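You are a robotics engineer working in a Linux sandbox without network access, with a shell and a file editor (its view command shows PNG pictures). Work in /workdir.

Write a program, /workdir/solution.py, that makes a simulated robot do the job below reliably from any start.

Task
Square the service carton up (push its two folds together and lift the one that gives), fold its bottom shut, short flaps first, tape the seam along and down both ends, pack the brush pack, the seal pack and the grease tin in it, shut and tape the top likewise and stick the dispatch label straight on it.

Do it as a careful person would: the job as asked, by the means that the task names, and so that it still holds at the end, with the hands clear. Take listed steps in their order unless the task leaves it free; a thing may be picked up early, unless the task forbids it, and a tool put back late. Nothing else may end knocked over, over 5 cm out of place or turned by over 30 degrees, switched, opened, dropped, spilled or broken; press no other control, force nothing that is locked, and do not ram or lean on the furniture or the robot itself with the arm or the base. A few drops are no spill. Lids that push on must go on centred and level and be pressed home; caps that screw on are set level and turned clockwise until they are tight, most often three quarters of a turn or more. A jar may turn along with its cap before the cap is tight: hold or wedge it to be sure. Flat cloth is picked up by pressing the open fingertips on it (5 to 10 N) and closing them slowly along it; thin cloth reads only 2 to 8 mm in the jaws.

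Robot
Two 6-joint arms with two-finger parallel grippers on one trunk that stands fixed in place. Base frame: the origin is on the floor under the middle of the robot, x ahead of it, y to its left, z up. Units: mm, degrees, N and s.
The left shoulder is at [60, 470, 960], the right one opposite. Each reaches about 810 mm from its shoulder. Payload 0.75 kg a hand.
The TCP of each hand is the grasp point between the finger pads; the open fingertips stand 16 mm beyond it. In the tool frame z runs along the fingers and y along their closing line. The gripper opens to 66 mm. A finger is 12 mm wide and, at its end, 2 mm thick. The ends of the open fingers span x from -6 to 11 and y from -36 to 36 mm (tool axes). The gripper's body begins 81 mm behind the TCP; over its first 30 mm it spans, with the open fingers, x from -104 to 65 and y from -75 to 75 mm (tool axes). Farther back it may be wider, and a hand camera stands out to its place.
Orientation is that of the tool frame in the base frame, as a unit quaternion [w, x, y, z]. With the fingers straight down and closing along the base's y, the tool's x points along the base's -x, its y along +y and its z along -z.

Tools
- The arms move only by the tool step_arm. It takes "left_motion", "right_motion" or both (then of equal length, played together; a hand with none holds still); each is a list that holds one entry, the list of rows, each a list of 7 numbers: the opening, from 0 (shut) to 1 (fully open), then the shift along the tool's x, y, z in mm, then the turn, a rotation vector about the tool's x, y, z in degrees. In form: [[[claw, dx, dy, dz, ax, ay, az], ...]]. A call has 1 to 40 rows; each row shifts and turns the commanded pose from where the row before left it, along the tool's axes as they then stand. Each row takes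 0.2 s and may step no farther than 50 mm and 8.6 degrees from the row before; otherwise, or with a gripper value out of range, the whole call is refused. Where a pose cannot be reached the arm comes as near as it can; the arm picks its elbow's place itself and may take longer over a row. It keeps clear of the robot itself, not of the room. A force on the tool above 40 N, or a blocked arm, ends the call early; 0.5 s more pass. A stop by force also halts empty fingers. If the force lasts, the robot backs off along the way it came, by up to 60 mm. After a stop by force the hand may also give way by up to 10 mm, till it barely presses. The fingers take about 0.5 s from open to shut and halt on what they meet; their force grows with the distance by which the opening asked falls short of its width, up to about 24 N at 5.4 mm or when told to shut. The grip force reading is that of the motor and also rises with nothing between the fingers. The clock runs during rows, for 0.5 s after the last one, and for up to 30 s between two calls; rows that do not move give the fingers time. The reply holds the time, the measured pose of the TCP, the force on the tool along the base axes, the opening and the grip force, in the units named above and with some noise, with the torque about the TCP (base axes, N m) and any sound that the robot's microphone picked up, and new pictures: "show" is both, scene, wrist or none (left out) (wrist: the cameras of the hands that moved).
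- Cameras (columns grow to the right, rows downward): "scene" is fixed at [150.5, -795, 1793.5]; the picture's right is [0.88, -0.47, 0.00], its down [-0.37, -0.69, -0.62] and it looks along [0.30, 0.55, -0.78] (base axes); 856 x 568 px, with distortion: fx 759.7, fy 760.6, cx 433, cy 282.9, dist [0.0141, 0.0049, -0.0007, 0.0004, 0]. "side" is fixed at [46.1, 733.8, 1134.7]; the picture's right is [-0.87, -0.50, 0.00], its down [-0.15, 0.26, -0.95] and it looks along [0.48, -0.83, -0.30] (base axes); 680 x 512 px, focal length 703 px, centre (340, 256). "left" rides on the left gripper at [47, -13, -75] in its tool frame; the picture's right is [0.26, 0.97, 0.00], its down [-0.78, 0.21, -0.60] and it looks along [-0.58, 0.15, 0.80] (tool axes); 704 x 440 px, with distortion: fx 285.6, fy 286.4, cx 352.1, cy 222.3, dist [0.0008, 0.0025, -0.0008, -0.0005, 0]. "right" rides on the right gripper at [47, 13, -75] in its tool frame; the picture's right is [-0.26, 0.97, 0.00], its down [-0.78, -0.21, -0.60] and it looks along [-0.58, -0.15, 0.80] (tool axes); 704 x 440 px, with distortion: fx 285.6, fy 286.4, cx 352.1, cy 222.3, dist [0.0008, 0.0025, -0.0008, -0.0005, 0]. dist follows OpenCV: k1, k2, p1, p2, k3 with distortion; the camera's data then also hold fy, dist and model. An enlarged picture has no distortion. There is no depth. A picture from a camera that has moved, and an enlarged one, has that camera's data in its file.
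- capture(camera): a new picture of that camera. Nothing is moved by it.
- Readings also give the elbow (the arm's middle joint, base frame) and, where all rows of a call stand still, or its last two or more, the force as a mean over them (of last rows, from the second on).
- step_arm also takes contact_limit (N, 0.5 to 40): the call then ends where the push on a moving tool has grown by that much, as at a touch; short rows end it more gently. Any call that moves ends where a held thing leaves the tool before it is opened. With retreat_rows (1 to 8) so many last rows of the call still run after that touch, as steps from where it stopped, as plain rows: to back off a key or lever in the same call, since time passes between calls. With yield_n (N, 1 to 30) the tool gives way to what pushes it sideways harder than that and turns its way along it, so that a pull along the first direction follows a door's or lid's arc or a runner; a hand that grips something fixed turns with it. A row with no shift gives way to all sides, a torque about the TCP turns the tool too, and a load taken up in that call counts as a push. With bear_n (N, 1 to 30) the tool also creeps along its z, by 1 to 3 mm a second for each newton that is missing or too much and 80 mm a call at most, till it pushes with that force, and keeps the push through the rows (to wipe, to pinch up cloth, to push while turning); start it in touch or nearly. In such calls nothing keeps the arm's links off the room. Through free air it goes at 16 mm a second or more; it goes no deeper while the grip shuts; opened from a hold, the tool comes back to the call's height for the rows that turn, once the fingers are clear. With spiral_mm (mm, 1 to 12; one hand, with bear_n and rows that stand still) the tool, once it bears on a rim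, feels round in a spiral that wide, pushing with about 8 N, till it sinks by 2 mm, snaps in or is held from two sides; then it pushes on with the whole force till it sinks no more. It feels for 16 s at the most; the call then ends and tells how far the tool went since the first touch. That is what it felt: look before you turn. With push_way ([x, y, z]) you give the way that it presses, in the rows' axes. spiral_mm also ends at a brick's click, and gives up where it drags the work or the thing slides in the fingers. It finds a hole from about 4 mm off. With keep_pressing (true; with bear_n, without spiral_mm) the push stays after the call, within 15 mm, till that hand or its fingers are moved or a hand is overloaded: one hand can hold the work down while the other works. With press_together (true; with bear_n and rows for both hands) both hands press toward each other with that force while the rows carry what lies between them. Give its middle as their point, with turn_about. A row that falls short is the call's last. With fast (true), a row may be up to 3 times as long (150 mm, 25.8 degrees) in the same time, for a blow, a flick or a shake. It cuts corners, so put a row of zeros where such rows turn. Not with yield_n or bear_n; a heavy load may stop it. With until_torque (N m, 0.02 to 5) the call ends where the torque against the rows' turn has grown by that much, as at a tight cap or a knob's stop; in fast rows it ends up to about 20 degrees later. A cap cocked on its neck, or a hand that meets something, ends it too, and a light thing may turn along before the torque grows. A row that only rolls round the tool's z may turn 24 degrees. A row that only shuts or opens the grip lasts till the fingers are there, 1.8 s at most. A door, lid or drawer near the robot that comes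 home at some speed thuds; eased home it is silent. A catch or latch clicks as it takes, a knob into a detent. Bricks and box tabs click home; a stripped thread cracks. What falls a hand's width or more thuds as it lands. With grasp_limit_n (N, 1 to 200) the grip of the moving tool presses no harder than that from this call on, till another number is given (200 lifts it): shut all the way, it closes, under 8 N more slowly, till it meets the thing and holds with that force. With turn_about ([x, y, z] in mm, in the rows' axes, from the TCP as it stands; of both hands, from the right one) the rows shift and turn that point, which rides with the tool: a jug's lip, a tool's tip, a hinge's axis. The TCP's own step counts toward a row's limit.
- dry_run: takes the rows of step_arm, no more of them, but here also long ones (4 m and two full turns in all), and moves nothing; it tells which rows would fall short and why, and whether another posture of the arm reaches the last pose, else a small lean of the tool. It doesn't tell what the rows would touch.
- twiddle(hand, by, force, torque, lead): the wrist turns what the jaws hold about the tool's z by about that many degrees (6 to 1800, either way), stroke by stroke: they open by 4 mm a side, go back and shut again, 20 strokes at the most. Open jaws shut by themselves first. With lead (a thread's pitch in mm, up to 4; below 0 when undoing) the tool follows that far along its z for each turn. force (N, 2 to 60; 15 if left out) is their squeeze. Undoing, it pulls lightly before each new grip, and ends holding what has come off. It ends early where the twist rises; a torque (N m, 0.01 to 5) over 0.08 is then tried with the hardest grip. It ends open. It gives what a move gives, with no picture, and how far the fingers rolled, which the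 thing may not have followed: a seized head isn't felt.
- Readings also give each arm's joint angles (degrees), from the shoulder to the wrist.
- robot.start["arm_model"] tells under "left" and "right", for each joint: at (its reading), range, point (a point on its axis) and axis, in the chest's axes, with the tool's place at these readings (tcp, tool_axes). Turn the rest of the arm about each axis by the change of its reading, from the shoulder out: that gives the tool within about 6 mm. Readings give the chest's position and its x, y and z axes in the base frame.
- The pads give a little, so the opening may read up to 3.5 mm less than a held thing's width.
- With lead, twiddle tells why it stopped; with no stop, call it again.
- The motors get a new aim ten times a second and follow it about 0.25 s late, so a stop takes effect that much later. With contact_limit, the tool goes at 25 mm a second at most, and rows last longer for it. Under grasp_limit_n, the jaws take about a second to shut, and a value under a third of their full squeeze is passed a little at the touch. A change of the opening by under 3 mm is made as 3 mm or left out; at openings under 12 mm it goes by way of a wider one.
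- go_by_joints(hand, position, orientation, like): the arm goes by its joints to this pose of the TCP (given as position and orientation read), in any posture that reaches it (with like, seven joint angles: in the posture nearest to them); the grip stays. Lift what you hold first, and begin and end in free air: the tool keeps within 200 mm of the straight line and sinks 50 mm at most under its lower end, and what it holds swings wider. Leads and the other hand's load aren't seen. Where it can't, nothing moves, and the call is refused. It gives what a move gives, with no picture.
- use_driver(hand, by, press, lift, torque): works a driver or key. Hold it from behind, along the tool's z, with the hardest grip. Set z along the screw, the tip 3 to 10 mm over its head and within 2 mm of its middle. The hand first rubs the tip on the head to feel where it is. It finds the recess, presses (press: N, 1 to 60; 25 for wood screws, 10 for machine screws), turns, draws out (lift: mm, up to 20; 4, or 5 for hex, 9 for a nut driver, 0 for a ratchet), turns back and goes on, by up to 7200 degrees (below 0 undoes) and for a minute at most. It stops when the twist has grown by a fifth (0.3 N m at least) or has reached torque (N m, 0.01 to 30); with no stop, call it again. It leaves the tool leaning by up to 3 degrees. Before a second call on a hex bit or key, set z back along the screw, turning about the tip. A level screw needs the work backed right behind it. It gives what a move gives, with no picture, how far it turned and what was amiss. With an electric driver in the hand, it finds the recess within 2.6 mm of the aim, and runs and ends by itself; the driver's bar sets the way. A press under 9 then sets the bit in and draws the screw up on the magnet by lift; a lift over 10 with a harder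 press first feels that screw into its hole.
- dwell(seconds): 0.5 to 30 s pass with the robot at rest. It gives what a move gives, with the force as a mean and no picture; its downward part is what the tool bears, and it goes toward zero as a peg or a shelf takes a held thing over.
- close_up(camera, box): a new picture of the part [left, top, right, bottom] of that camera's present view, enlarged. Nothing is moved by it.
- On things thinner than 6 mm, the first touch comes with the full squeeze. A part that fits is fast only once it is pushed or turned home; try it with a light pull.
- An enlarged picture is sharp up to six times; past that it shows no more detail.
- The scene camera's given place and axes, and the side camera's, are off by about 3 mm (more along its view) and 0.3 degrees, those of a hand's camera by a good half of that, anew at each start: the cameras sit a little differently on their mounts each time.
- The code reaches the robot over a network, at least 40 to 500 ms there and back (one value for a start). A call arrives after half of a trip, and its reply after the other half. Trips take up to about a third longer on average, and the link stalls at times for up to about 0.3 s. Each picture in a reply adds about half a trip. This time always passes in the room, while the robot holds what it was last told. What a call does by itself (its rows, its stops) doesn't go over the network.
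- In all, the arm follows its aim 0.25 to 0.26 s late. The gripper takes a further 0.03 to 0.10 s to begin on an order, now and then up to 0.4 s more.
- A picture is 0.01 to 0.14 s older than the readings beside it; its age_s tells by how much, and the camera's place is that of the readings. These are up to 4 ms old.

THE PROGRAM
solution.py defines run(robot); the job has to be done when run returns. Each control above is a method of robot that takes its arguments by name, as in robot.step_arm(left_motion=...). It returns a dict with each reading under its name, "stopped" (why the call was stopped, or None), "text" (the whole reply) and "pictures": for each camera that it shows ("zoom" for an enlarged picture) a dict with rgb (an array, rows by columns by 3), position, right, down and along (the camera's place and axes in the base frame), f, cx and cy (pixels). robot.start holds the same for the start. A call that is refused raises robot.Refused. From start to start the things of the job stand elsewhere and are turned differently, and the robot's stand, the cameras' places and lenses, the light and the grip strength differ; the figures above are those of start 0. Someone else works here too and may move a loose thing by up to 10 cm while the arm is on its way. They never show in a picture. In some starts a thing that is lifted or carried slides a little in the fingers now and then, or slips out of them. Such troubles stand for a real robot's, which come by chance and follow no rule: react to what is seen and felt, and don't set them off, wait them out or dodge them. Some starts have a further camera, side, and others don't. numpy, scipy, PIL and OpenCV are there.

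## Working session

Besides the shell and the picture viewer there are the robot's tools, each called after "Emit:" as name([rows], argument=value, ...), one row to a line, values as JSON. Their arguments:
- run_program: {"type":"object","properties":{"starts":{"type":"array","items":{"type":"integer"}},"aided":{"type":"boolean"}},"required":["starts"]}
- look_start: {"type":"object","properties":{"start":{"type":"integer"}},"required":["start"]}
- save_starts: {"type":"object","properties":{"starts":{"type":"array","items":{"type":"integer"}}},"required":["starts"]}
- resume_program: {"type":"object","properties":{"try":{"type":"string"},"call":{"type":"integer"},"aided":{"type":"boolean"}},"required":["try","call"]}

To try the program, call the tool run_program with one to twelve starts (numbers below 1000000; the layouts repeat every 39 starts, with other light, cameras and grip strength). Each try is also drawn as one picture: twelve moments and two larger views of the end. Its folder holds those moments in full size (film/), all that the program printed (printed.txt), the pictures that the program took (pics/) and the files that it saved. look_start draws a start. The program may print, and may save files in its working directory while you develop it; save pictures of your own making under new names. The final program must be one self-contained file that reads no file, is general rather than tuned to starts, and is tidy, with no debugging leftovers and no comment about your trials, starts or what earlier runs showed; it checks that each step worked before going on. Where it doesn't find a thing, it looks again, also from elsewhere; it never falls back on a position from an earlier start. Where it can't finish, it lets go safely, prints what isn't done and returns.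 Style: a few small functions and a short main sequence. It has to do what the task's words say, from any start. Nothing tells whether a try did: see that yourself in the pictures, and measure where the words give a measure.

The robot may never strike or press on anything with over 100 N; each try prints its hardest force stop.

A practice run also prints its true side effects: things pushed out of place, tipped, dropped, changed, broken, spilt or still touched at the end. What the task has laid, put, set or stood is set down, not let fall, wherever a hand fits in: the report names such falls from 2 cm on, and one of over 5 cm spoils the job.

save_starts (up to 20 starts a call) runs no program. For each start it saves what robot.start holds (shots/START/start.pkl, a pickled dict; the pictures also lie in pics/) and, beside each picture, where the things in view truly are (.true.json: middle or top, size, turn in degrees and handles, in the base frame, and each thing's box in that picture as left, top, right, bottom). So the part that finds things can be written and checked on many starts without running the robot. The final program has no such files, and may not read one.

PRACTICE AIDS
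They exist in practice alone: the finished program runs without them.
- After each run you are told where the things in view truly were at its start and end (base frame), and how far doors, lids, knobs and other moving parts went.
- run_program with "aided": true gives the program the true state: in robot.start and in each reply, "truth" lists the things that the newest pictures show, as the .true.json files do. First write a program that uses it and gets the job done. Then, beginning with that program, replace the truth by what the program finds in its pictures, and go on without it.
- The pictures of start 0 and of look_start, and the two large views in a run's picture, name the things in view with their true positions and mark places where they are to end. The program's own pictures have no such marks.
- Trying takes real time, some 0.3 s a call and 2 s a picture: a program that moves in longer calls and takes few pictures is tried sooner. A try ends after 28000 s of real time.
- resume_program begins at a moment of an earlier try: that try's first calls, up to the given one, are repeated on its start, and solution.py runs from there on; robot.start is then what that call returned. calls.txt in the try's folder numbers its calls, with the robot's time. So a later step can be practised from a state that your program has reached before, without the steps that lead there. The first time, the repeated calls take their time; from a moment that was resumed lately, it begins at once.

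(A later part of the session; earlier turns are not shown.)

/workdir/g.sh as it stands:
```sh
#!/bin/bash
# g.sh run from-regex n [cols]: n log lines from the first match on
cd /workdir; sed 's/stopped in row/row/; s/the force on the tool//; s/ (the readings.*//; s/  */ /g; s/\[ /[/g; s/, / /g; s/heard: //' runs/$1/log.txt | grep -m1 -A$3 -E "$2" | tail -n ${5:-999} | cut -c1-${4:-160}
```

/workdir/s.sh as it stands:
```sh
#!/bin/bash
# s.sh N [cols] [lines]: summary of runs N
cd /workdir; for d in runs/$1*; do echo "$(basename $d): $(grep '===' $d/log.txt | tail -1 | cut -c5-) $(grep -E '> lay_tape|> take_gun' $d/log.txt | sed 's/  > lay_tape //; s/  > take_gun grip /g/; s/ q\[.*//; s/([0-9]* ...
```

```bash
cd /workdir; cat dev/dbg.py; cat src/f_survey.py src/i_packs.py; cat dev/tapestat.py
```

```text
# ---- development harness
import pickle, os, traceback, time
np.set_printoptions(precision=1, suppress=True, linewidth=200)
class D:
    f=None; n=0; truth={}; seen={}; views=[]; rig=None; quiet=False
def log(*a):
    if D.f is None: D.f=open('log.txt','a')
    print(*a,file=D.f,flush=True)
def note(r):
    D.truth={t['name'].replace('service carton ','').replace('service ',''):t for t in r.get('truth',[])}; D.seen.update(D.truth)
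class Spy:
    def __init__(s,r): s.r=r; s.start=r.start; s.Refused=r.Refused; note(r.start)
    def __getattr__(s,name):
        def f(**k):
            r=getattr(s.r,name)(**k); D.n+=1; note(r); return r
        return f
def cstate():
    T=D.truth; o=''
    if 'carton' in T: o+=f"c{T['carton']['centre']} y{T['carton']['yaw']} t{T['carton']['tilt']} "
    g=lambda k:f"{T[k]['now']:.0f}".replace('-0','0') if k in T else '.'
    return o.replace('.0','')+'W'+(g('left wall') if 'left wall' in T else g('right wall'))+''.join(' '+e[0].upper()+','.join(g(f'{w} {e} flap') for w in('left','right','front','back')) for e in('bottom','top'))
def where():
    F=[f for f in traceback.extract_stack()[:-2] if f.name not in('go','move','follow','swing','park','run','_move','<module>','main','f','g','<lambda>','dev','rise','hover','roll','touch','trace') and 'solution' in f.filename]
    return f'{F[-1].name[:14]}:{F[-1].lineno}' if F else ''
_m=Rig.move
def _move(s,*a,**k):
    h0=len(s.heard); r=_m(s,*a,**k); o=f"#{D.n} {where()}"
    for h in SHOULDER:
        if k.get(h) is not None:
            g=k[h][-1] if isinstance(k[h],list) else k[h]; A=s.arms[h]
            o+=f" {h[0].upper()}{A.p.round().astype(int)} e{(A.p-g[0]).round().astype(int)} F{V(*s.reply[h+'_wrist_force']).round().astype(int)} w{A.width:.1f}"
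    t=D.truth.get('red tape gun')
    if getattr(D,'bench',None) and D.bench.box and s.right.taken_at is not None and t and 'handles' in t and k.get('right') is not None:
        B=Box(truebox(),D.bench.box.height); c=V(*t['centre']); h=V(*t['handles'][0]); g=np.degrees(np.arctan2((h-c)@B.u,(h-c)[2]))-11.2; c_,s_=cs(g); c-=B.at()
        o+=f" gun{g:.0f} roller{V(c@B.u-141.5*s_+50.5*c_,c@B.l+141.5/88*((c+B.at()-h)@B.l),c[2]-141.5*c_-50.5*s_).round().astype(int)} t{t['tilt']:.0f}"
    if 'put_in' in where() or 'take:' in where() or 'set_d' in where():
        for n in('brush pack','seal pack','grease tin'):
            t=D.truth.get(n)
            if t and norm(V(*t['centre'])-A.p)<150: o+=f" {n[0]}{V(*t['centre']).astype(int)}y{t['yaw']:.0f}t{t['tilt']:.0f}"
    t=D.truth.get('dispatch label')
    if t and 'label' in where(): o+=f" lab{V(*t['centre']).astype(int)}y{t['yaw']:.0f}t{t['tilt']:.0f}"
    c=cstate(); c,D.c=('' if c==getattr(D,'c','') else c),c
    if (not D.quiet and 'view_from' not in o and 'look_at' not in o and (c or min(A.p[2] for A in s.arms.values() if k.get(A.side) is not None)<1030 or 'gun' in o)) or r: log(o,'STOP '+(str(r)[:90] if r!='out of reach' else s.reply['text'].split('out of reach')[1].split('\n')[0][42:150]) if r else '',s.heard[h0:][:60],c)
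    return r
Rig.move=_move
def keep(v,tag=''):
    D.views.append(dict(n=D.n,tag=tag or where(),name=v.name,q=v.q,K=v.K,dist=v.dist,given=v.given,p=v.p,R=v.R,jpg=cv2.imencode('.jpg',v.rgb[...,::-1],[cv2.IMWRITE_JPEG_QUALITY,95])[1],truth=dict(D.truth),seen=dict(D.seen))); return v
_v,_o=Rig.view,Rig.overview
Rig.view=lambda s,*a,**k:keep(_v(s,*a,**k))
Rig.overview=lambda s,*a,**k:keep(_o(s,*a,**k))
def snap(name,P,size=400):
    for cam in('scene','side'):
        if not hasattr(D,cam): setattr(D,cam,View(cam,D.rig.robot.capture(camera=cam)['pictures'][cam]))
        c=getattr(D,cam); fr=V(*c.rgb.shape[1::-1]); half=fr*min(.5,size*c.K[0,0]/norm(P-c.p)/fr[1]/2); m=np.clip(c.project(P),half,fr-half)
        r=D.rig.robot.close_up(camera=cam,box=[int(v) for v in(*(m-half),*(m+half))]); cv2.imwrite(f'{name}_{cam[1]}.png',r['pictures']['zoom']['rgb'][...,::-1])
    log('   snap',name,cstate())
def run(robot):
    robot=Spy(robot)
    try: dev(robot)
    except Exception as e: log('EXC',repr(e),[(f.name,f.lineno) for f in traceback.extract_tb(e.__traceback__) if 'solution' in f.filename][2:]); _print('EXC',repr(e)[:150])
    finally: pickle.dump((D.views,D.seen,D.rig and D.rig.errors),open('views.pkl','wb'))
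import io
KINDS={k.name:k for k in(BRUSH,SEAL,TIN,LABEL,GUN,FLAT,LEAFLET)}
class Pk(pickle.Pickler):
    def persistent_id(s,o):
        if isinstance(o,Kind): return o.name
        if isinstance(o,Spy): return 'robot'
def save_state(S,name):
    D.last=name; B=S['bench'].box
    if B: B.views=list(B.views)
    S['n']=D.n; S['seen']=D.seen; S['stage']=name; sc=S['rig'].reply; S['rig'].reply={k:v for k,v in sc.items() if k not in('pictures',)}
    flat=lambda o:{'__c':type(o).__name__,**{k:flat(v) for k,v in vars(o).items() if k!='log'}} if type(o).__name__ in('Rig','Arm','Bench','Box','Folds','View') else ({k:flat(v) for k,v in o.items()} if type(o) is dict else [flat(v) for v in o] if type(o) is list else o)
    with open(f'st_{name}.pkl','wb') as f: Pk(f).dump(flat(S))
    log(f'=== {name} done call={D.n} t={sc["time_s"]:.0f}')
def load_state(path,robot):
    class U(pickle.Unpickler):
        def persistent_load(s,i): return robot if i=='robot' else KINDS[i]
    def un(o):
        if type(o) is list: return [un(v) for v in o]
        if type(o) is not dict: return o
        o={k:un(v) for k,v in o.items()}
        if '__c' not in o: return o
        c=globals()[o.pop('__c')]; x=c.__new__(c); x.__dict__.update(o)
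        if c is View: x.log=np.log(cv2.GaussianBlur(np.float32(x.rgb),(0,0),.7)+12)
        return x
    S=un(U(open(path,'rb')).load()); r=S['rig']; r.left,r.right=r.arms['left'],r.arms['right']; D.n=S['n']; D.seen.update({k:v for k,v in S['seen'].items() if k not in D.seen}); D.rig=r
    return S
def truebox():
    T=D.seen
    if 'back wall' not in T or 'carton' not in T: return V(0,0,0)
    c=(V(*T['carton']['centre'])+T['back wall']['centre'])/2
    return V(c[0],c[1],wrap(T['carton']['yaw']-165,180)+165)
def spy(name,fmt):
    o,n=(globals(),name) if '.' not in name else (globals()[name.split('.')[0]],name.split('.')[1])
    f=o[n] if type(o) is dict else getattr(o,n)
    def g(*a,**k):
        t=time.time()
        try: r=f(*a,**k)
        finally: pass
        m=fmt(r,*a)
        if m: log('  >',name,m,f'({time.time()-t:.0f}s)' if time.time()-t>8 else '')
        return r
    o.__setitem__(n,g) if type(o) is dict else setattr(o,n,g)
def tr(k):
    t=D.seen.get({'tape gun':'red tape gun'}.get(k.name,k.name))
    if k is FLAT and 'carton' in D.seen: t=D.seen['carton']; return V(*(V(*t['centre'])+75*az(t['yaw']))[:2],t['yaw'])
    return V(*t['centre'][:2],t['yaw']) if t else None
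spy('Bench.locate',lambda r,b,rig,k,*a:f'{k.name} {r} true {tr(k)}')
spy('search',lambda r,*a:f'{r[0].round()} share {r[1]:.2f} true {truebox()} {cstate()}')
spy('squaring_plan',lambda r,rig,b:f'{b.at[FLAT]} -> {r[0]} {r[1]}')
spy('choose_site',lambda r,rig,b,h,*a:f'{r} score {site_score(rig,b,Box(r,h)):.0f}')
spy('lay_tape',lambda r,rig,*a:f"{r} "+rig.heard.replace('heard: ','|').replace('rip, ','r').replace('rip','r'))
spy('take_gun',lambda r,rig,*a:f"grip {rig.reply['right_grasp_force']} q{rig.right.taken_at.round()}")
spy('site_score',lambda r,*a:f'{r:.0f}' if 'recentre' in where() else '')
spy('push_folds',lambda r,rig,b,f:f'{f.length:.0f} {V(*r)}')
spy('Kind.find',lambda r,k,*a:f'{k.name} {r} true {tr(k)}' if 'confirm' in str([f.name for f in traceback.extract_stack()]) or k is STUCK else '')
Bench.gun_home=None
def _sight(r,s):
    A=s.rig.right; G=A.R@s.hold.T; P=A.p+G@(ROLLER-s.grip)-s.box.at(); t=D.truth.get('red tape gun'); o=''
    if t and 'handles' in t:
        B=Box(truebox(),s.box.height); c=V(*t['centre']); h=V(*t['handles'][0]); g=np.degrees(np.arctan2((h-c)@B.u,(h-c)[2]))-11.2; c_,s_=cs(g); c-=B.at()
        o=f"true{V(c@B.u-141.5*s_+50.5*c_,c@B.l+141.5/88*((c+B.at()-h)@B.l),c[2]-141.5*c_-50.5*s_).round().astype(int)} t{t['tilt']:.0f} g{g:.0f} dbox{s.box.pose-B.pose}"
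    return f"roller{V(P@s.box.u,P@s.box.l,P[2]).round().astype(int)} {o} turn{rotvec(s.hold@HOLD.T)} slid{GRIP-s.grip} shares {V(*D.shares[-4:])*100}"
spy('Pass.sight',_sight)
_fe=fit_edges; D.shares=[]
def fit_edges(*a,**k):
    r=_fe(*a,**k); D.shares.append(r[1]); return r
_tv=top_view
def top_view(*a):
    D.tv=_tv(*a); return D.tv
spy('Box.shows',lambda r,b,k:f'{k.name} {r} {16*D.tv[0].sum():.0f}')
_print=print
def print(*a,**k):
    if not k: log('  !',*a)
    else: _print(*a,**k)
def stages(robot,L):
    cfg=eval(open('/workdir/cfg.txt').read()); S={}; names=[n for n,_ in L]; i=0
    if cfg.get('state'): S=load_state(cfg['state'],robot); i=names.index(S['stage'])+1
    else: D.rig=S['rig']=Rig(robot)
    for n,f in L[i:]:
        D.quiet=n in cfg.get('quiet',('survey',)) or cfg.get('quiet')=='all'; f(S); save_state(S,n)
        if n in cfg.get('snap',()): snap(n,V(400,-170,830),520)
        if n==cfg.get('stop'): break
LOOKS = {   # camera place, point of the table that it looks at, roll
    "left": [((330, 330, 1110), (480, 260), 0), ((370, 200, 1100), (440, 100), 70), ((260, 120, 1040), (720, -100), 80),
             ((350, 60, 1090), (560, -120), 0), ((300, 20, 1120), (380, -80), -60), ((400, 130, 1060), (680, -60), -80),
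             ((250, 230, 1090), (640, 20), -30), ((330, 200, 1030), (560, 60), 20)],
    "right": [((330, -560, 1110), (500, -560), 0), ((400, -420, 1100), (460, -400), -70),
              ((260, -330, 1040), (720, -150), -80), ((380, -150, 1090), (560, -50), 0), ((300, -80, 1120), (380, -50), 60),
              ((400, -260, 1060), (680, -100), 80), ((250, -400, 1090), (640, -200), 30), ((330, -220, 1030), (560, -120), -20)]}


def look_around(rig, shift):
    """Pictures of the whole table from both hands, which also serve to calibrate the arms."""
    rig.park(rig.left, rig.right)
    views = [rig.overview()]
    for side, arm in rig.arms.items():
        for place, target, roll in LOOKS[side]:
            rig.swing(arm, arm.solve(*eye(V(*place) - shift * X, V(*target, TABLE), roll + shift / 2)))
            views.append(rig.view(arm))
        rig.park(arm)
    errors = calibrate(views)
    for name in list(errors):
        errors[name + " wood"] = wood_tone([v.correct(errors) for v in views if v.name == name])
    rig.set_errors(errors)
    return [v.correct(rig.errors) for v in views]


def view_from_above(rig, arm, point, side=0):
    """A picture of a place from a hand that stays raised beside it; side turns the stand about the place."""
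    out, height = unit((SHOULDER[arm.side] - point) * V(1, 1, 0)), max(1120, point[2] + 260)
    stands = (eye(V(*(point + back * rot(Z * side * k) @ out)[:2], height), point, roll)
              for k in (1, .7, .4, 0) for back in (*range(130, 500, 20), 60, 1) for roll in (0, 40, -40, 80, -80))
    rig.rise(arm)
    arm.opening = 66
    rig.swing(arm, next((arm.solve(*pose) for pose in stands if arm.reaches(*pose, False, 8)), arm.q))
    return rig.view(arm)


def hand_points(p, R, width=0):
    """Points on the outside of a hand: fingers, rail, the two cameras and the motor."""
    w = width / 2
    parts = [((-6, 10), (w + 2,), (-16,)), ((-10, 13), (w + 9,), (0,)), ((-14, 16), (w + 16,), (15,)),
             ((-24, 25), (w + 30,), (50,)), ((-28, 25), (0, 40, 75), (65, 95)), ((-104, -65), (22,), (90, 130)),
             ((65,), (30,), (65, 90)), ((-25, 25), (25,), (150, 200))]
    points = [(x, s * y, -b) for part in parts for x, y, b in itertools.product(*part) for s in (1, -1)]
    return p + np.array(points) @ R.T


def distance(points, pose, blocks):
    """Least distance from the points to the blocks (length, width, x, y, height) of a thing at that pose."""
    own, b = (points - V(*pose[:2], TABLE)) @ rot(Z * pose[2]), np.array(blocks, float)
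    out = np.dstack([np.abs(own[:, None, :2] - b[:, 2:4]) - b[:, :2] / 2, own[:, None, 2] - b[:, 4]])
    return (np.linalg.norm(np.maximum(out, 0), axis=2) + np.minimum(out.max(2), 0)).min()


def patch(pose, length, width, z=5):
    """Points that cover an oblong on the table."""
    grid = itertools.product(np.linspace(-.5, .5, int(length / 25) + 2), np.linspace(-.5, .5, int(width / 25) + 2))
    return placed(np.array([(length * i, width * j, z) for i, j in grid]), pose)


class Bench:
    """Where the things lie on the table. The carton is first among them, then a lying tube, then an upright box."""

    REGIONS = {GUN: ((250, -900), (750, -330)), LEAFLET: ((570, -450), (900, 0)), FLAT: ((220, -550), (750, 0))}

    def __init__(self, views):
        (self.edge, self.end), self.at = table_corner(views), {}
        self.tube = self.box = self.gun_home = None
        for kind in (GUN, LEAFLET, FLAT, LABEL, *PACKS):
            self.at[kind] = kind.find(views, *self.REGIONS.get(kind, ((200, -300), (750, 500))))
            if self.at[kind] is None:
                raise Failed(f"the {kind.name} is not to be seen")

    def locate(self, rig, kind, *arms):
        """Look at a thing again, since it may have been moved; if it does not show, look from other sides too."""
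        point, views = V(*self.at[kind][:2], TABLE + kind.height), []
        for side, span in ((0, 125), (50, 200), (-50, 350)):
            views += [rig.overview(point, 2 * span + 250)] + [view_from_above(rig, arm, point, side) for arm in arms]
            pose = kind.find(views, point[:2] - span, point[:2] + span)
            if pose is not None:
                self.at[kind] = pose
                return pose
        raise Failed(f"the {kind.name} is not to be seen")

    def confirm(self, rig, kind, arm):
        """With the hand just before a thing, make sure that it has not been moved while the arm was on its way."""
        was, pose, opening = self.at[kind][:2], (arm.p, arm.R, arm.q[4] < 0), arm.opening
        now = kind.find([rig.view(arm), rig.overview(V(*was, TABLE), 550)], was - 125, was + 125)
        if now is not None and norm(now[:2] - was) > 15:
            if norm(self.locate(rig, kind, arm)[:2] - was) > 9:
                raise Failed(f"the {kind.name} has been moved")
            arm.opening = opening
            rig.hover(arm, *pose)

    def gap(self, points, kinds=(GUN, LEAFLET, LABEL)):
        """Least distance from the points to these things and to the robot's own slab."""
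        return min([distance(points, (0, 0, 0), [(360, 1300, 0, 0, 93)])]
                   + [distance(points, self.at[k], k.blocks) for k in kinds if k in self.at])

    def in_the_way(self, points, margin):
        return {k for k in PACKS if k in self.at and distance(points, self.at[k], k.blocks) < margin}


def survey(rig):
    """Find everything; if something does not show, look again from other places."""
    for shift in (0, 30):
        try:
            return Bench(look_around(rig, shift))
        except Failed as trouble:
            print(f"{trouble}; looking again")
    return Bench(look_around(rig, 60))


# ---------------------------------------------------------------- moving the packs

def grasp(kind, pose, turn, tilt, roll=0, off=0):
    """Hand pose that takes a pack across its width, with the fingers leaning toward its bearing plus turn."""
    ahead = az(pose[2] + turn)
    R = rot(ahead * roll) @ tool(aim(pose[2] + turn, tilt), x=-ahead)
    return tip(V(*pose[:2], TABLE + kind.blocks[0][4] - 15) + off * ahead, R)


def opening(kind):
    return min(66, kind.blocks[0][1] + 19)


def grasp_room(bench, arm, kind, pose, how, also=()):
    """Free room round the hand in this grasp, up to 12 mm; negative if it hits something or is out of reach."""
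    p, R = grasp(kind, pose, *how)
    if not (arm.reaches(p, R) and arm.reaches(p + 70 * Z, R)):
        return -99
    points = hand_points(p, R, opening(kind))
    points = np.r_[points, points - 40 * R[:, 2]]
    return min(12, bench.gap(points) - 4, bench.gap(points, set(PACKS) - {kind}) + 4, *(distance(points, *a) - 4 for a in also))


def grasps(bench, arm, kind, also=()):
    """The ways for this arm to take a pack, as (worth, (turn, tilt, roll)): the roomy and upright ones first."""
    ways = itertools.product(range(0, 360, 20 if kind is TIN else 180), (0, 15, -15, 30, -30, 42), (0, 8, -8, 16, -16))
    return sorted(((grasp_room(bench, arm, kind, bench.at[kind], how, also) - abs(how[1]) / 15 - abs(how[2]) / 3, how)
                   for how in ways), reverse=True)


def take(rig, bench, arm, kind, how):
    """Pick a pack up by a grasp chosen just before."""
    arm.opening = opening(kind)
    p, R = grasp(kind, bench.at[kind], *how)
    rig.hover(arm, p - 40 * R[:, 2] + 30 * Z, R)
    bench.confirm(rig, kind, arm)
    rig.go(80, **{arm.side: [(p - 40 * R[:, 2], R), (p - 22 * R[:, 2], R)]})
    rig.go(40, **{arm.side: (p, R)})
    rig.grip(arm, 0, 10)
    if abs(arm.width - kind.blocks[0][1]) > 9:
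        raise Failed(f"the {kind.name} is not in the hand")
    arm.taken_at = arm.q
    rig.go(80, **{arm.side: (p + 50 * Z, R)})


def set_down(rig, arm, goal, height=TABLE + 135):
    """Carry what the hand holds to a place on the table, given by the joint angles there, and leave it there."""
    way = arm.ascent(goal, height)[::-1]
    rig.rise(arm, height)
    rig.swing(arm, way[0], 150)
    rig.trace(arm, way[:-2], 100)
    rig.trace(arm, way[-2:], 30)
    rig.release(arm, 22)
    rig.rise(arm)


def put_back(rig, arm):
    set_down(rig, arm, arm.taken_at, HOVER + 110)


def spots(bench, worth):
    """Places on the left half of the table, the best first."""
    grid = itertools.product(np.arange(bench.edge + 42, 620, 20), np.arange(-50, bench.end - 50, 20), range(0, 180, 30))
    return sorted((V(*spot) for spot in grid), key=worth, reverse=True)


def free_spot(bench, arm, kind, how, worth, fits, also):
    """The pose of most worth that fits, and in which this grasp can set the pack down."""
    for spot in spots(bench, worth):
        if bench.gap(patch(spot, *kind.blocks[0][:2]), set(bench.at) - {kind}) > 16 and fits(spot):
            for pose in (spot, spot + 180 * Z):
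                if grasp_room(bench, arm, kind, pose, how, also) > 8:
                    return pose
    return None


def shift_pack(rig, bench, kind, worth, fits=lambda spot: True):
    """Put a pack on the free spot of most worth that fits; tells whether there was one."""
    also = bench.box.room() if bench.box else ()
    arm = max(rig.arms.values(), key=lambda a: grasps(bench, a, kind, also)[0][0] + 6 * (a is rig.left))
    rig.park(rig.arms[OTHER[arm.side]])
    bench.locate(rig, kind, arm)
    ways = grasps(bench, arm, kind, also)
    for room, how in ways[:12]:
        pose = free_spot(bench, arm, kind, how, worth, fits, also) if room > max(ways[0][0] - 8, -20) else None
        if pose is not None:
            take(rig, bench, arm, kind, how)
            p, R = grasp(kind, pose, *how)
            set_down(rig, arm, arm.solve(p + Z, R))
            bench.at[kind] = pose
            return True
    return False


def off_to_the_left(pose):
    return min(pose[1], 260) - abs(pose[0] - 380) / 2


def clear_away(rig, bench, points, margin):
    """Shift the packs that lie near these points off to the left."""
    for _ in range(8):
        kinds = bench.in_the_way(points, margin)
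        if not kinds:
            return
        attempt(rig, bench, shift_pack, max(kinds, key=lambda k: grasps(bench, rig.left, k)[0][0]), off_to_the_left)
    raise Failed("the packs are still in the way")


import re,sys,glob
for d in sorted(glob.glob(f'runs/{sys.argv[1]}_*'),key=lambda d:int(d.split('start')[1])):
    o='';on=False
    for l in open(d+'/log.txt'):
        if '> take_gun' in l: o=d.split('start')[1]+': ';on=True
        m=re.match(r'#\d+ (far_end|along|near_end|touch|feel)\S* .*?w([\d.]+) gun(-?\d+) roller\[(.*?)\] t(\d+)(.*)',l)
        if m and on:
            r=m.group(4).split(); h=m.group(6).split(' c[')[0]
            k=m.group(1)[0]; n=o.count('|'+k)
            keep=(k,n) in {('f',2),('f',3),('a',0),('a',1),('a',3),('n',2),('n',3)} or 'snap' in h
            o+='|'+k+(f"{','.join(r)}{'r'*h.count('rip')}{'S'*h.count('snap')} " if keep else '')
        if on and ('> lay_tape' in l or '  !' in l): print(re.sub(r'\|[fan](?=\|)','',o+'|').replace('|',''),l.split()[2][:5]);on=False
```

```bash
cd /workdir; ./s.sh 095 170 5; ./g.sh 095_start0 "=== longs done" 70 170
```

```text
095_start0: longs done call=261 t=859 g23.5 F |r|snap, rrr|rr|r|snap, r|r|snap  g23.6 T |r|rrr|rr|rr|r|rsnap  g24.1 F |r|snap|r|r|r  g24.0 F |r|snap, rrr|r|r|snap, r|r|snap  g24.3 F |r|snap, rrr|r|rr|r|r|snap  
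 ! the tape does not take all along the seam
 ! the tape gun is not in the hand
EXC Failedthe tape gun is not in the hand) [stages, 1930 f, 1939 attempt, 1771 tape_seam, 1530 g, 1887 take_gun, 1416)]
095_start17: longs2 done call=1070 t=3306 g32.8 T |r|rrr|rr|rr|r|rsnap  g32.9 T |r|rr|rr|rr|r|r|snap  g32.5 F |r|rrr|rr|rr|snap  g32.9 T |r|rrr|rr|rr|r|r|rsnap  g33.0 T |r|rr|r|rr|rr|r|r|snap  g32.0 
 ! the tape does not take all along the seam
 ! 3 right hand): 44 N
 ! 14 right hand): 40 N while letting go
 ! 5 left hand): 40 N
EXC Failed 13 right hand): 46 N) [stages, 1930 f, 1939 attempt, 1771 tape_seam, 1529 press_longs, 1379 go, 470)]
095_start19: longs2 done call=685 t=2162 g25.8 T |r|rrr|rr|rr|r|snap  g26.5 g25.3 g25.8 
 ! 4 left hand): the held thing left the tool
 ! the right arm cannot reach [162. -296. 932.]
 ! the right arm cannot reach [133. -287. 943.]
EXC Failedthe right arm cannot reach [129. -286. 944.]) [stages, 1930 f, 1939 attempt, 1771 tape_seam, 1531 g, 1887 lay_tape, 1520 cut, 1512 turn, 1452 follow, 488 trace,
095_start33: square done call=128 t=376 
 ! the tubes flap is not in the hand
EXC Failed"the tubes flap is not in the hand") [stages, 1930 f, 1939 attempt, 1771 stand_up, 1292)]
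095_start5: survey done call=59 t=145 
 ! the carton has not opened up
 ! the flat carton has been moved
 ! the brush pack is not in the hand
 ! 3 left hand): 40 N
EXC Failed 3 left hand): 48 N) [stages, 1930 f, 1939 attempt, 1771 square_up, 1246 make_room, 1183 clear_away, 1080 attempt, 1771 shift_pack, 1062 take, 1013 go, 470)]
095_start6: tape done call=381 t=1285 g32.6 T |r|rrr|rr|rr|r|r|snap  
 ! the seal pack is not in the hand
 ! 15 right hand): 44 N
 ! 3 right hand): 42 N
EXC Failedthe carton is not to be seen upright) [stages, 1930 f, 1939 attempt, 1768 look_at_box, 905)]
=== longs done call=261 t=859
 > site_score 23 
#262 press_longs:1378 R[483 -173 1039] e[4 -2 -11] F[-13 -10 -8] w66.0 c[437 -77 866] y164 t90 W89 B88,88,52,53 T1,.,2,1
#263 press_longs:1378 R[487 -163 987] e[-2 2 -8] F[12 9 3] w66.0 
#264 press_longs:1378 R[489 -165 997] e[1 0 1] F[3 2 -2] w66.0 
#265 press_longs:1379 R[488 -165 936] e[-1 0 0] F[6 4 21] w39.2 c[438 -77 866] y164 t90 W89 B90,90,90,90 T1,.,2,1
#266 press_longs:1381 L[369 -132 1050] e[-5 -3 0] F[-2 4 2] w65.8 c[437 -77 866] y164 t90 W89 B90,90,90,90 T1,.,2,1
#267 press_longs:1381 L[378 -128 955] e[4 1 3] F[1 -4 3] w65.8 c[437 -77 866] y164 t90 W89 B90,90,90,90 T1,0,2,.
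#268 press_longs:1381 L[370 -131 950] e[-4 -2 -2] F[5 -10 2] w65.8 
#269 press_longs:1382 L[376 -126 938] e[2 3 1] F[0 0 22] w65.8 c[438 -76 866] y164 t90 W89 B91,91,90,90 T1,0,2,.
#270 press_longs:1383 R[487 -165 963] e[-1 0 -3] F[-2 0 -6] w41.1 c[438 -75 866] y164 t90 W89 B92,92,90,90 T1,0,3,.
#271 press_longs:1384 R[481 -168 1057] e[1 2 7] F[13 9 5] w41.1 c[438 -75 866] y164 t90 W89 B92,92,90,90 T.,0,3,0
 > Bench.locate tape gun [489.8 -449.9 11.1] true [484. -456. 10.] 
#276 take_gun:1411 R[474 -524 1053] e[-1 -2 1] F[6 0 2] w49.9 
#278 take_gun:1411 R[453 -475 1053] e[-3 -1 3] F[8 0 1] w49.9 
#279 take_gun:1411 R[457 -473 839] e[1 1 -1] F[-8 0 3] w49.9 c[438 -75 866] y164 t90 W89 B91,92,90,90 T.,0,3,.
 > Kind.find tape gun [491.2 -450.3 12.8] true [484. -456. 10.] 
#283 take_gun:1413 R[458 -477 764] e[2 -2 3] F[-10 -1 14] w49.9 c[438 -75 866] y164 t90 W89 B91,91,90,90 T.,0,3,.
#285 take_gun:1420 R[450 -472 836] e[-6 3 -4] F[4 0 -7] w22.0 gun80 roller[-274 -180 -150] t2 c[438 -76 866] y164 t90 W89 B90,90,87,88 T.,0,2,.
#287 take_gun:1422 R[448 -473 1049] e[-2 -1 -1] F[-1 -1 -5] w22.0 gun114 roller[-286 -186 160] t32 c[438 -77 866] y164 t90 W89 B89,90,85,86 T.,0,2,.
 > take_gun grip 23.5 q[-5. 25. 133. -36. -16. 22.] (43s)
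#288 far_end:1476 R[454 -482 1054] e[-1 -1 1] F[-8 -1 -5] w22.0 gun113 roller[-297 -206 162] t31 c[438 -77 866] y164 t90 W89 B89,90,84,86 T.,0,2,.
#290 far_end:1476 R[507 -335 1143] e[5 0 -2] F[-11 0 -10] w22.0 gun-2 roller[-100 -168 48] t89 c[438 -77 866] y164 t90 W89 B89,89,82,84 T.,0,1,.
#291 far_end:1477 R[537 -194 1138] e[1 0 -1] F[-13 -3 -9] w22.0 gun-1 roller[-95 -21 43] t89 c[438 -77 866] y164 t90 W89 B89,89,81,83 T.,0,1,.
 > Pass.sight roller[-84 -24 46] true[-95 -20 43] t89 g-1 dbox[3.8 4.5 3.4] turn[-0.7 -1.2 3.1] slid[-0.5 -1.1 -1. ] shares [51.9 61.4 55.3 58.8] 
#295 far_end:1479 R[601 -180 1093] e[1 -1 1] F[-18 -4 -11] w22.0 gun-0 roller[-153 7 -3] t88 c[438 -78 866] y164 t90 W89 B89,89,80,83 T.,0,1,.
#296 far_end:1481 R[604 -180 1071] e[2 -1 -3] F[15 5 1] w22.0 gun-0 roller[-157 8 -24] t88 
#297 far_end:1482 R[553 -172 1065] e[8 -5 -8] F[18 3 -2] w22.9 gun5 roller[-125 7 -31] t88 rip c[437 -78 866] y163 t90 W87 B89,90,80,82 T.,0,1,.
#298 far_end:1482 R[588 -177 1076] e[1 0 0] F[-16 -4 -10] w22.0 gun1 roller[-146 16 -22] t89 
#299 far_end:1485 R[567 -168 1123] e[3 4 -11] F[18 6 2] w22.0 gun-1 roller[-119 18 27] t89 c[437 -78 866] y163 t90 W87 B89,90,79,82 T.,0,1,.
 > Pass.sight roller[-123 8 27] true[-119 18 27] t89 g-1 dbox[-2.4 -3.1 4.1] turn[-1.7 0.7 -0.1] slid[1.9 0.8 -0.4] shares [52.6 63.9 63.6 62.4] 
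#303 along:1492 R[549 -181 1120] e[-1 -3 7] F[15 4 3] w22.0 gun-2 roller[-102 7 25] t91 c[437 -78 866] y163 t90 W87 B90,90,81,82 T.,0,2,.
#304 along:1493 R[480 -160 1106] e[-5 -3 -1] F[10 3 12] w22.0 gun-5 roller[-20 -1 14] t89 snap rip rip rip c[437 -77 866] y163 t90 W87 B90,90,90,90 T.,0,2,.
#305 along:1494 L[413 -89 1013] e[4 -3 64] F[3 -2 4] w65.8 
#306 along:1495 L[407 -88 938] e[-2 -2 -3] F[-7 9 2] w65.8 
#307 along:1496 L[408 -87 938] e[-2 -1 1] F[-2 -1 18] w65.8 c[438 -76 866] y163 t90 W87 B90,90,90,90 T.,0,2,.
#308 along:1497 R[417 -145 1105] e[-5 -3 -2] F[9 4 9] w22.0 gun-5 roller[45 -6 14] t89 rip rip 
#309 along:1497 R[353 -132 1105] e[-5 -3 -2] F[8 4 7] w22.0 gun-4 roller[107 -10 14] t90 rip 
#310 along:1498 R[332 -130 1143] e[-7 -1 3] F[1 0 -9] w22.0 gun-1 roller[115 -14 49] t90 c[438 -76 866] y163 t90 W87 B90,90,90,90 T.,0,3,.
#311 turn:1452 R[240 -163 1131] e[-1 0 2] F[4 5 0] w22.0 gun26 roller[111 -16 41] t109 
#313 turn:1452 R[158 -90 1056] e[-1 -1 -7] F[2 -7 -6] w22.0 gun64 roller[115 -15 34] t88 
#314 near_end:1504 R[113 -79 994] e[2 -1 3] F[0 2 0] w22.0 gun75 roller[145 -16 1] t89 
#315 near_end:1505 R[119 -78 980] e[2 1 -1] F[-1 1 -1] w22.0 gun73 roller[141 -11 -17] t88 
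#316 near_end:1506 R[135 -80 981] e[-6 5 -1] F[-9 8 -7] w22.4 gun72 roller[128 -9 -22] t90 snap rip c[438 -75 866] y163 t90 W87 B90,90,90,90 T.,0,3,.
#317 near_end:1506 R[138 -80 961] e[-5 5 1] F[-5 4 1] w22.7 gun70 roller[128 -10 -45] t91 rip c[438 -75 866] y163 t90 W88 B90,90,90,90 T.,0,3,.
#318 cut:1510 R[209 -98 1033] e[-4 3 -3] F[-4 0 -8] w22.7 gun36 roller[133 -16 -45] t89 snap 
#319 cut:1511 R[161 -88 1122] e[-3 1 -5] F[2 1 -9] w22.7 gun40 roller[171 -20 51] t88 
#320 turn:1452 R[188 -164 1142] e[3 0 6] F[0 7 0] w22.7 gun27 roller[158 -23 49] t111 
#322 turn:1452 R[297 -121 1152] e[1 -1 -5] F[-4 -6 -10] w22.2 gun-3 roller[160 -16 60] t89 
#323 cut:1513 R[347 -131 1187] e[1 0 1] F[-8 -4 -10] w22.2 gun-3 roller[109 -9 95] t91 
#324 lay_tape:1521 L[412 -86 979] e[2 0 -8] F[-1 -1 -6] w65.8 c[438 -76 866] y163 t90 W88 B90,90,90,90 T.,0,2,.
 > lay_tape False |r|snap rrr|rr|r|snap r|r|snap (129s)
#325 set_down:1025 R[485 -448 1164] e[-1 -2 -8] F[8 3 -1] w22.2 gun112 roller[-335 -284 282] t47 
#327 set_down:1025 R[452 -475 1162] e[-4 0 2] F[8 0 -2] w22.0 gun132 roller[-284 -193 327] t48 
#328 set_down:1026 R[457 -465 796] e[1 10 4] F[-6 0 -1] w22.0 gun77 roller[-283 -166 -200] t2 
#329 set_down:1027 R[461 -478 765] e[5 -4 4] F[-7 -1 5] w22.0 gun79 roller[-292 -180 -225] t0 
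#331 set_down:1029 R[458 -479 1049] e[-3 0 -1] F[-1 -1 -3] w44.0 c[438 -76 866] y163 t90 W88 B90,90,90,90 T.,0,2,0
 > search [416. -144. 165. 86. 91. 90. 91. 88.] share 0.72 true [413. -148.5 163. ] c[438 -76 866] y163 t90 W88 B90,90,90,90 T.,0,2,0 
 > site_score 22 
#344 press_longs:1378 R[482 -172 1037] e[4 -3 -13] F[-14 -11 -7] w66.0 c[438 -76 866] y163 t90 W88 B90,90,90,90 T1,.,2,0
#345 press_longs:1378 R[486 -159 989] e[-2 3 -7] F[15 12 5] w66.0 
#346 press_longs:1378 R[489 -166 996] e[1 -3 0] F[0 0 -4] w66.0 
#347 press_longs:1379 R[486 -159 936] e[-2 4 0] F[4 3 22] w38.5 c[439 -74 866] y163 t90 W88 B90,90,90,90 T1,.,3,-2
#349 press_longs:1381 L[373 -126 954] e[0 -1 2] F[1 -3 3] w65.8 c[439 -73 866] y163 t90 W88 B90,90,90,90 T1,0,3,.
#350 press_longs:1382 L[374 -125 938] e[1 1 1] F[3 -8 24] w65.8 c[439 -73 866] y163 t90 W88 B90,90,90,90 T1,0,4,.
#351 press_longs:1383 R[486 -159 963] e[-2 4 -3] F[-2 -2 -5] w38.9 c[439 -73 866] y163 t90 W88 B90,90,90,90 T.,0,4,-2
 > Bench.locate tape gun [495.1 -452.4 10.8] true [490. -458. 10.] (9s)
#357 take_gun:1411 R[474 -522 1050] e[-2 -2 3] F[7 0 2] w49.9 c[440 -71 866] y163 t90 W88 B90,90,90,90 T.,0,5,-3
#359 take_gun:1411 R[457 -477 1053] e[-4 0 3] F[7 0 0] w49.9 
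#360 take_gun:1411 R[462 -476 839] e[1 0 -1] F[-7 -1 3] w49.9 c[440 -71 866] y163 t90 W88 B90,90,90,90 T.,0,5,.
 > Kind.find tape gun [498.7 -452.3 12.5] true [490. -458. 10.] 
```

```bash
cd /workdir; for r in 0 6 17 19; do echo "-- $r"; grep -E "Pass.sight|> lay_tape" runs/095_start$r/log.txt | sed 's/  > Pass.sight //; s/  */ /g; s/\[ /[/g; s/heard: //' | cut -c1-130 | head -15; done; python3 dev/tapestat.py 095 | cut -c1-150
```

```text
-- 0
roller[-84 -24 46] true[-95 -20 43] t89 g-1 dbox[3.8 4.5 3.4] turn[-0.7 -1.2 3.1] slid[-0.5 -1.1 -1. ] shares [51.9 61.4 55.3 58.8
roller[-123 8 27] true[-119 18 27] t89 g-1 dbox[-2.4 -3.1 4.1] turn[-1.7 0.7 -0.1] slid[1.9 0.8 -0.4] shares [52.6 63.9 63.6 62.4]
 > lay_tape False |r|snap, rrr|rr|r|snap, r|r|snap (129s)
roller[-72 -4 49] true[-93 -20 45] t89 g-1 dbox[4.9 -2.9 -0.6] turn[-1. -2.9 4.4] slid[0.1 -5.5 -1.1] shares [60.8 64.5 58.4 61.9]
roller[-127 5 30] true[-128 -3 28] t89 g1 dbox[8.5 1.1 -2.5] turn[-3.4 -2.1 -2.4] slid[-0.5 0.5 1. ] shares [58.3 71. 64.7 67.8] 
 > lay_tape True |r|rrr|rr|rr|r|rsnap (116s)
roller[-85 -30 46] true[-93 -30 43] t89 g-1 dbox[8.2 6.3 -1.5] turn[0.6 0.2 1.2] slid[-1.9 -1.7 -2.3] shares [57.2 60.2 61.6 62.7]
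roller[-100 -3 50] true[-143 -13 31] t90 g-3 dbox[34.7 -3.2 -3. ] turn[-2.1 1.1 2.7] slid[-17.5 -2.2 -0.3] shares [52. 62.1 64.7 6
 > lay_tape False |r|snap|r|r|r (129s)
roller[-98 -30 43] true[-93 -33 42] t89 g-0 dbox[-0.6 -2.1 1.6] turn[-1.4 1.1 0. ] slid[-0.4 3.9 -0.3] shares [58.6 60.7 58.9 60. 
roller[-119 -1 38] true[-100 6 29] t91 g-3 dbox[-1.7 -3.4 2.6] turn[-3.6 2.6 -4.2] slid[-6.9 6.2 0.1] shares [57.9 65.5 62.3 57.6]
 > lay_tape False |r|snap, rrr|r|r|snap, r|r|snap (124s)
roller[-98 -29 48] true[-96 -32 46] t89 g-1 dbox[0.6 -1.6 1.2] turn[-0.4 1. -0. ] slid[-3.6 2.3 -1. ] shares [59.7 62.4 60.6 60.6]
roller[-118 1 29] true[-105 7 28] t92 g-4 dbox[-2.1 -3.8 3.9] turn[0.7 0.7 -3.9] slid[-1.8 1.3 -1.9] shares [51.5 62.8 59.4 57.9] 
 > lay_tape False |r|snap, rrr|r|rr|r|r|snap (120s)
-- 6
roller[-98 -30 47] true[-96 -32 45] t90 g-1 dbox[1.2 -1.3 -0.2] turn[0.4 0.7 0.4] slid[-1.6 3.5 -0.7] shares [73.3 65. 64.8 65.9] 
roller[-106 3 30] true[-105 6 31] t92 g-2 dbox[0.5 -0.3 0.3] turn[0.4 -0.5 0.2] slid[3.1 4.6 -1.5] shares [67.1 67.5 63.9 66.2] 
 > lay_tape True |r|rrr|rr|rr|r|r|snap (137s)
-- 17
roller[-93 -29 41] true[-93 -32 42] t89 g-0 dbox[5.2 1.4 -2.1] turn[0.1 0.3 0.6] slid[3.9 0.2 -2.7] shares [67. 57.1 57.8 58. ] 
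roller[-106 5 19] true[-108 3 28] t91 g-2 dbox[5.6 1.4 -2.9] turn[-1.3 0. -0.5] slid[14.6 1.8 -4. ] shares [67.3 61.2 56. 60. ] 
 > lay_tape True |r|rrr|rr|rr|r|rsnap (138s)
roller[-91 -19 43] true[-92 -21 43] t89 g-0 dbox[5.2 1.2 -2.4] turn[0.1 0.3 0.3] slid[2.9 -1.2 -3.1] shares [67.8 60.1 56.5 59.4] 
roller[-100 5 18] true[-106 1 28] t92 g-3 dbox[5.8 1.6 -2. ] turn[-0.9 -0.7 0.2] slid[16.1 -0.1 -3.2] shares [65. 63.2 60.1 64.9] 
 > lay_tape True |r|rr|rr|rr|r|r|snap (146s)
roller[-88 -12 39] true[-90 -14 40] t89 g-0 dbox[6.9 0.3 -2.2] turn[0.6 -0.4 0.1] slid[5.6 -0.7 -2.2] shares [66.3 59.6 59.3 59.6]
roller[-105 11 27] true[-111 6 29] t91 g-3 dbox[8.6 1.8 -2.3] turn[0.6 -1.7 -1.3] slid[9.3 -1.6 -2.9] shares [69. 67.5 61.1 65.3] 
 > lay_tape False |r|rrr|rr|rr|snap (147s)
roller[-92 -22 40] true[-93 -22 41] t89 g-1 dbox[6.8 1.1 -2.3] turn[-0.2 0.2 0.1] slid[2.4 -0.5 -2.9] shares [66.7 54.5 56.7 57. ]
roller[-106 -2 19] true[-110 -5 30] t91 g-3 dbox[7. 1.2 -2.3] turn[-1.8 -0.4 -1.5] slid[14. -1.8 -3.2] shares [69.3 67.4 64.5 68.6
 > lay_tape True |r|rrr|rr|rr|r|r|rsnap (142s)
roller[-90 -18 43] true[-92 -19 45] t89 g-0 dbox[8.2 1.6 -2.5] turn[-0.2 0.4 -0.3] slid[0.9 -1.4 -3.5] shares [67.2 58.6 60.9 61.4
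roller[-103 3 18] true[-113 0 29] t91 g-3 dbox[8.4 1.5 -2.1] turn[-1.1 0.2 -0.1] slid[13.4 -0.9 -4.2] shares [69.7 65.1 54.1 67.1]
 > lay_tape True |r|rr|r|rr|rr|r|r|snap (144s)
-- 19
roller[-98 -32 43] true[-95 -24 41] t89 g-1 dbox[1.2 5.5 0.7] turn[-0.3 0.6 0.4] slid[-0.1 3.4 -0.4] shares [74.2 77.3 78.1 76.3] 
roller[-100 4 35] true[-102 12 31] t91 g-3 dbox[3.6 5.1 0.7] turn[2.4 -1.7 0.4] slid[2.1 4.5 1.6] shares [78.3 84.1 87.1 83.3] 
 > lay_tape True |r|rrr|rr|rr|r|snap (120s)
roller[-98 -28 41] true[-92 -27 40] t89 g-2 dbox[0.6 1.7 0. ] turn[0.9 -0.6 -0.1] slid[0.9 2. 1.8] shares [93.3 78.5 81.7 80.4] 
roller[-105 4 34] true[-103 5 30] t91 g-3 dbox[0.5 1.5 0.7] turn[2.4 -2.9 -0.1] slid[2.6 3.9 2.2] shares [92. 84.8 86.5 82.3] 
roller[-98 -24 45] true[-93 -24 43] t89 g-1 dbox[0.7 1. 0.1] turn[0. -0.3 0.3] slid[-0.7 2.5 1. ] shares [88.2 81.2 81.6 79.4] 
roller[-109 -3 33] true[-102 5 31] t91 g-3 dbox[-2.8 3.7 2. ] turn[0.6 -2. -0.3] slid[2.5 3.5 1.7] shares [81.4 85. 84. 83.3] 
roller[-96 -28 42] true[-90 -22 40] t89 g-1 dbox[-3.4 2.5 1.8] turn[0.4 0. 1.6] slid[4.3 5. 0.5] shares [82.8 82.6 82.2 81.3] 
roller[-109 6 31] true[-105 15 28] t92 g-0 dbox[-1.8 3.4 1. ] turn[2.7 -2. -0.4] slid[7.9 6.4 -0.3] shares [82.1 82.2 82.1 82.3] 
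0: f-95,-21,43 f-153,7,-3 a-102,7,25 a-20,-1,14rrrS a107,-10,14r n128,-9,-22rS n128,-10,-45r  False
0: f-91,-19,45 f-166,-13,-5 a-104,-2,23 a-29,3,14rrr a99,6,14rr n126,14,-23r n126,15,-40  True
0: f-91,-29,44 f-154,-12,0 a-147,-14,-1 a-123,-24,-36 a-127,5,-23 a-16,6,22S n-41,9,12r n-49,8,11  False
0: f-134,1,-2 f-136,4,-24 a-83,10,17 a23,-7,15rrrS a131,-1,-1 n129,-2,-46r n128,-2,-68  False
0: f-92,-32,46 f-138,1,-1 a-89,8,24 a-2,-6,15rrrS a126,-14,5r n128,-13,-32 n128,-13,-55r  False
6: f-137,-5,-2 f-142,1,-18 a-100,4,20 a-24,1,14rrr a104,-2,14rr n127,1,-21r n127,1,-41r  True
17: f-93,-32,42 f-144,-7,2 a-108,-2,28 a-31,-2,14rrr a97,2,13rr n126,14,-15r n126,17,-32  True
17: f-142,-11,-5 f-147,-7,-18 a-108,-2,31 a-39,-4,13rr a94,0,14rr n126,12,-11r n126,13,-27r  True
17: f-145,-7,-5 f-147,-5,-19 a-109,2,21 a-34,1,14rrr a94,8,14rr n127,18,-17 n127,22,-34  False
17: f-143,-15,-1 f-147,-12,-17 a-106,-8,38 a-31,-8,13rrr a97,-3,14rr n127,8,-18r n128,8,-35r  True
17: f-145,-10,-1 f-147,-7,-21 a-110,-1,30 a-35,-4,14rr a94,2,14rr n128,14,-11r n128,14,-31r  True
17: f-144,-3,0 f-142,-1,-24  move
19: f-93,-24,42 f-140,7,-3 a-106,5,15 a-32,7,14rrr a97,0,15rr n130,-29,-42r n130,-38,-63  True
19: f-93,-28,40 f-139,-3,-2 a-102,0,18 a-30,2,12rrr a99,1,13rr  right
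19: f-94,-23,42 f-138,-3,-3 a-98,9,17 a-26,8,12rrr a102,3,12rr n127,2,-16r n127,3,-40  right
```

```bash
cd /workdir; cat dev/off.py; ls dev | tr '\n' ' '; cat dev/t_sight.py 2>/dev/null | head -50
```

```text
import pickle,sys,time,glob
for f in sorted(glob.glob('/workdir/src/[a-z]_*.py')): exec(open(f).read())
np.set_printoptions(precision=1,suppress=True,linewidth=200)
def draw(v,model,x,col=(0,255,0),im=None,s=1):
    if im is None: im=cv2.resize((255*(v.rgb[...,::-1]/255.)**.75).astype(np.uint8),None,fx=s,fy=s)
    E,F=model(x)
    for a,b in E:
        P=a+(b-a)*np.linspace(0,1,int(norm(b-a)/6)+2)[:,None]; P=P[~hidden(v.p,P,F)&((P-v.p)@v.R[:,2]>30)]
        for u in v.project(P)*s+(s-1)/2: cv2.circle(im,(int(round(u[0])),int(round(u[1]))),1,col,-1)
    return im
def montage(ims,cols,w,out='/tmp/m.png'):
    h=max(int(i.shape[0]*w/i.shape[1]) for i in ims); o=np.zeros((h*((len(ims)+cols-1)//cols),w*cols,3),np.uint8)
    for k,i in enumerate(ims):
        hh=int(i.shape[0]*w/i.shape[1]); o[k//cols*h:k//cols*h+hh,k%cols*w:k%cols*w+w]=cv2.resize(i,(w,hh),interpolation=cv2.INTER_AREA)
    cv2.imwrite(out,o)
def loadrun(d):
    L,seen,err=pickle.load(open(d+'/views.pkl','rb')); out=[]
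    for k in L:
        p,R=k['given']; K=k['K']
        v=View(k['name'],dict(rgb=cv2.imdecode(k['jpg'],1)[...,::-1],f=K[0,0],fy=K[1,1],cx=K[0,2],cy=K[1,2],dist=k['dist'],position=p,right=R[:,0],down=R[:,1],along=R[:,2]),k['q']).correct(err)
        v.tag,v.n,v.truth,v.seen=k['tag'],k['n'],k['truth'],k['seen']; out.append(v)
    if 'left wood' not in err:
        for n in list(err): err[n+' wood']=wood_tone([v for v in out if v.name==n])
        [v.correct(err) for v in out]
    return out,seen,err
def show(v): return (255*(v.rgb[...,::-1]/255.)**.75).astype(np.uint8)
alllay.py ba.py c1.py caltest.py camerr.py dbg.py dry.py e1.py e10.py e11.py e12.py e13.py e2.py e3.py e4.py e5.py e6.py e7.py e8.py e9.py ed.py fake.py g0.py g1.py g2.py g3.py h0.py id.py id2.py id3.py id4.py l1.py l2.py l3.py lay.pkl lay.py lib0.py main.py maps.py mock.py off.py s1.py sites.pkl t1.py t10.py t11.py t2.py t3.py t4.py t5.py t6.py t7.py t8.py t9.py t_flap.py t_flap2.py t_flap3.py t_gun.py t_ik.py tapestat.py vis.py x1.py 
```

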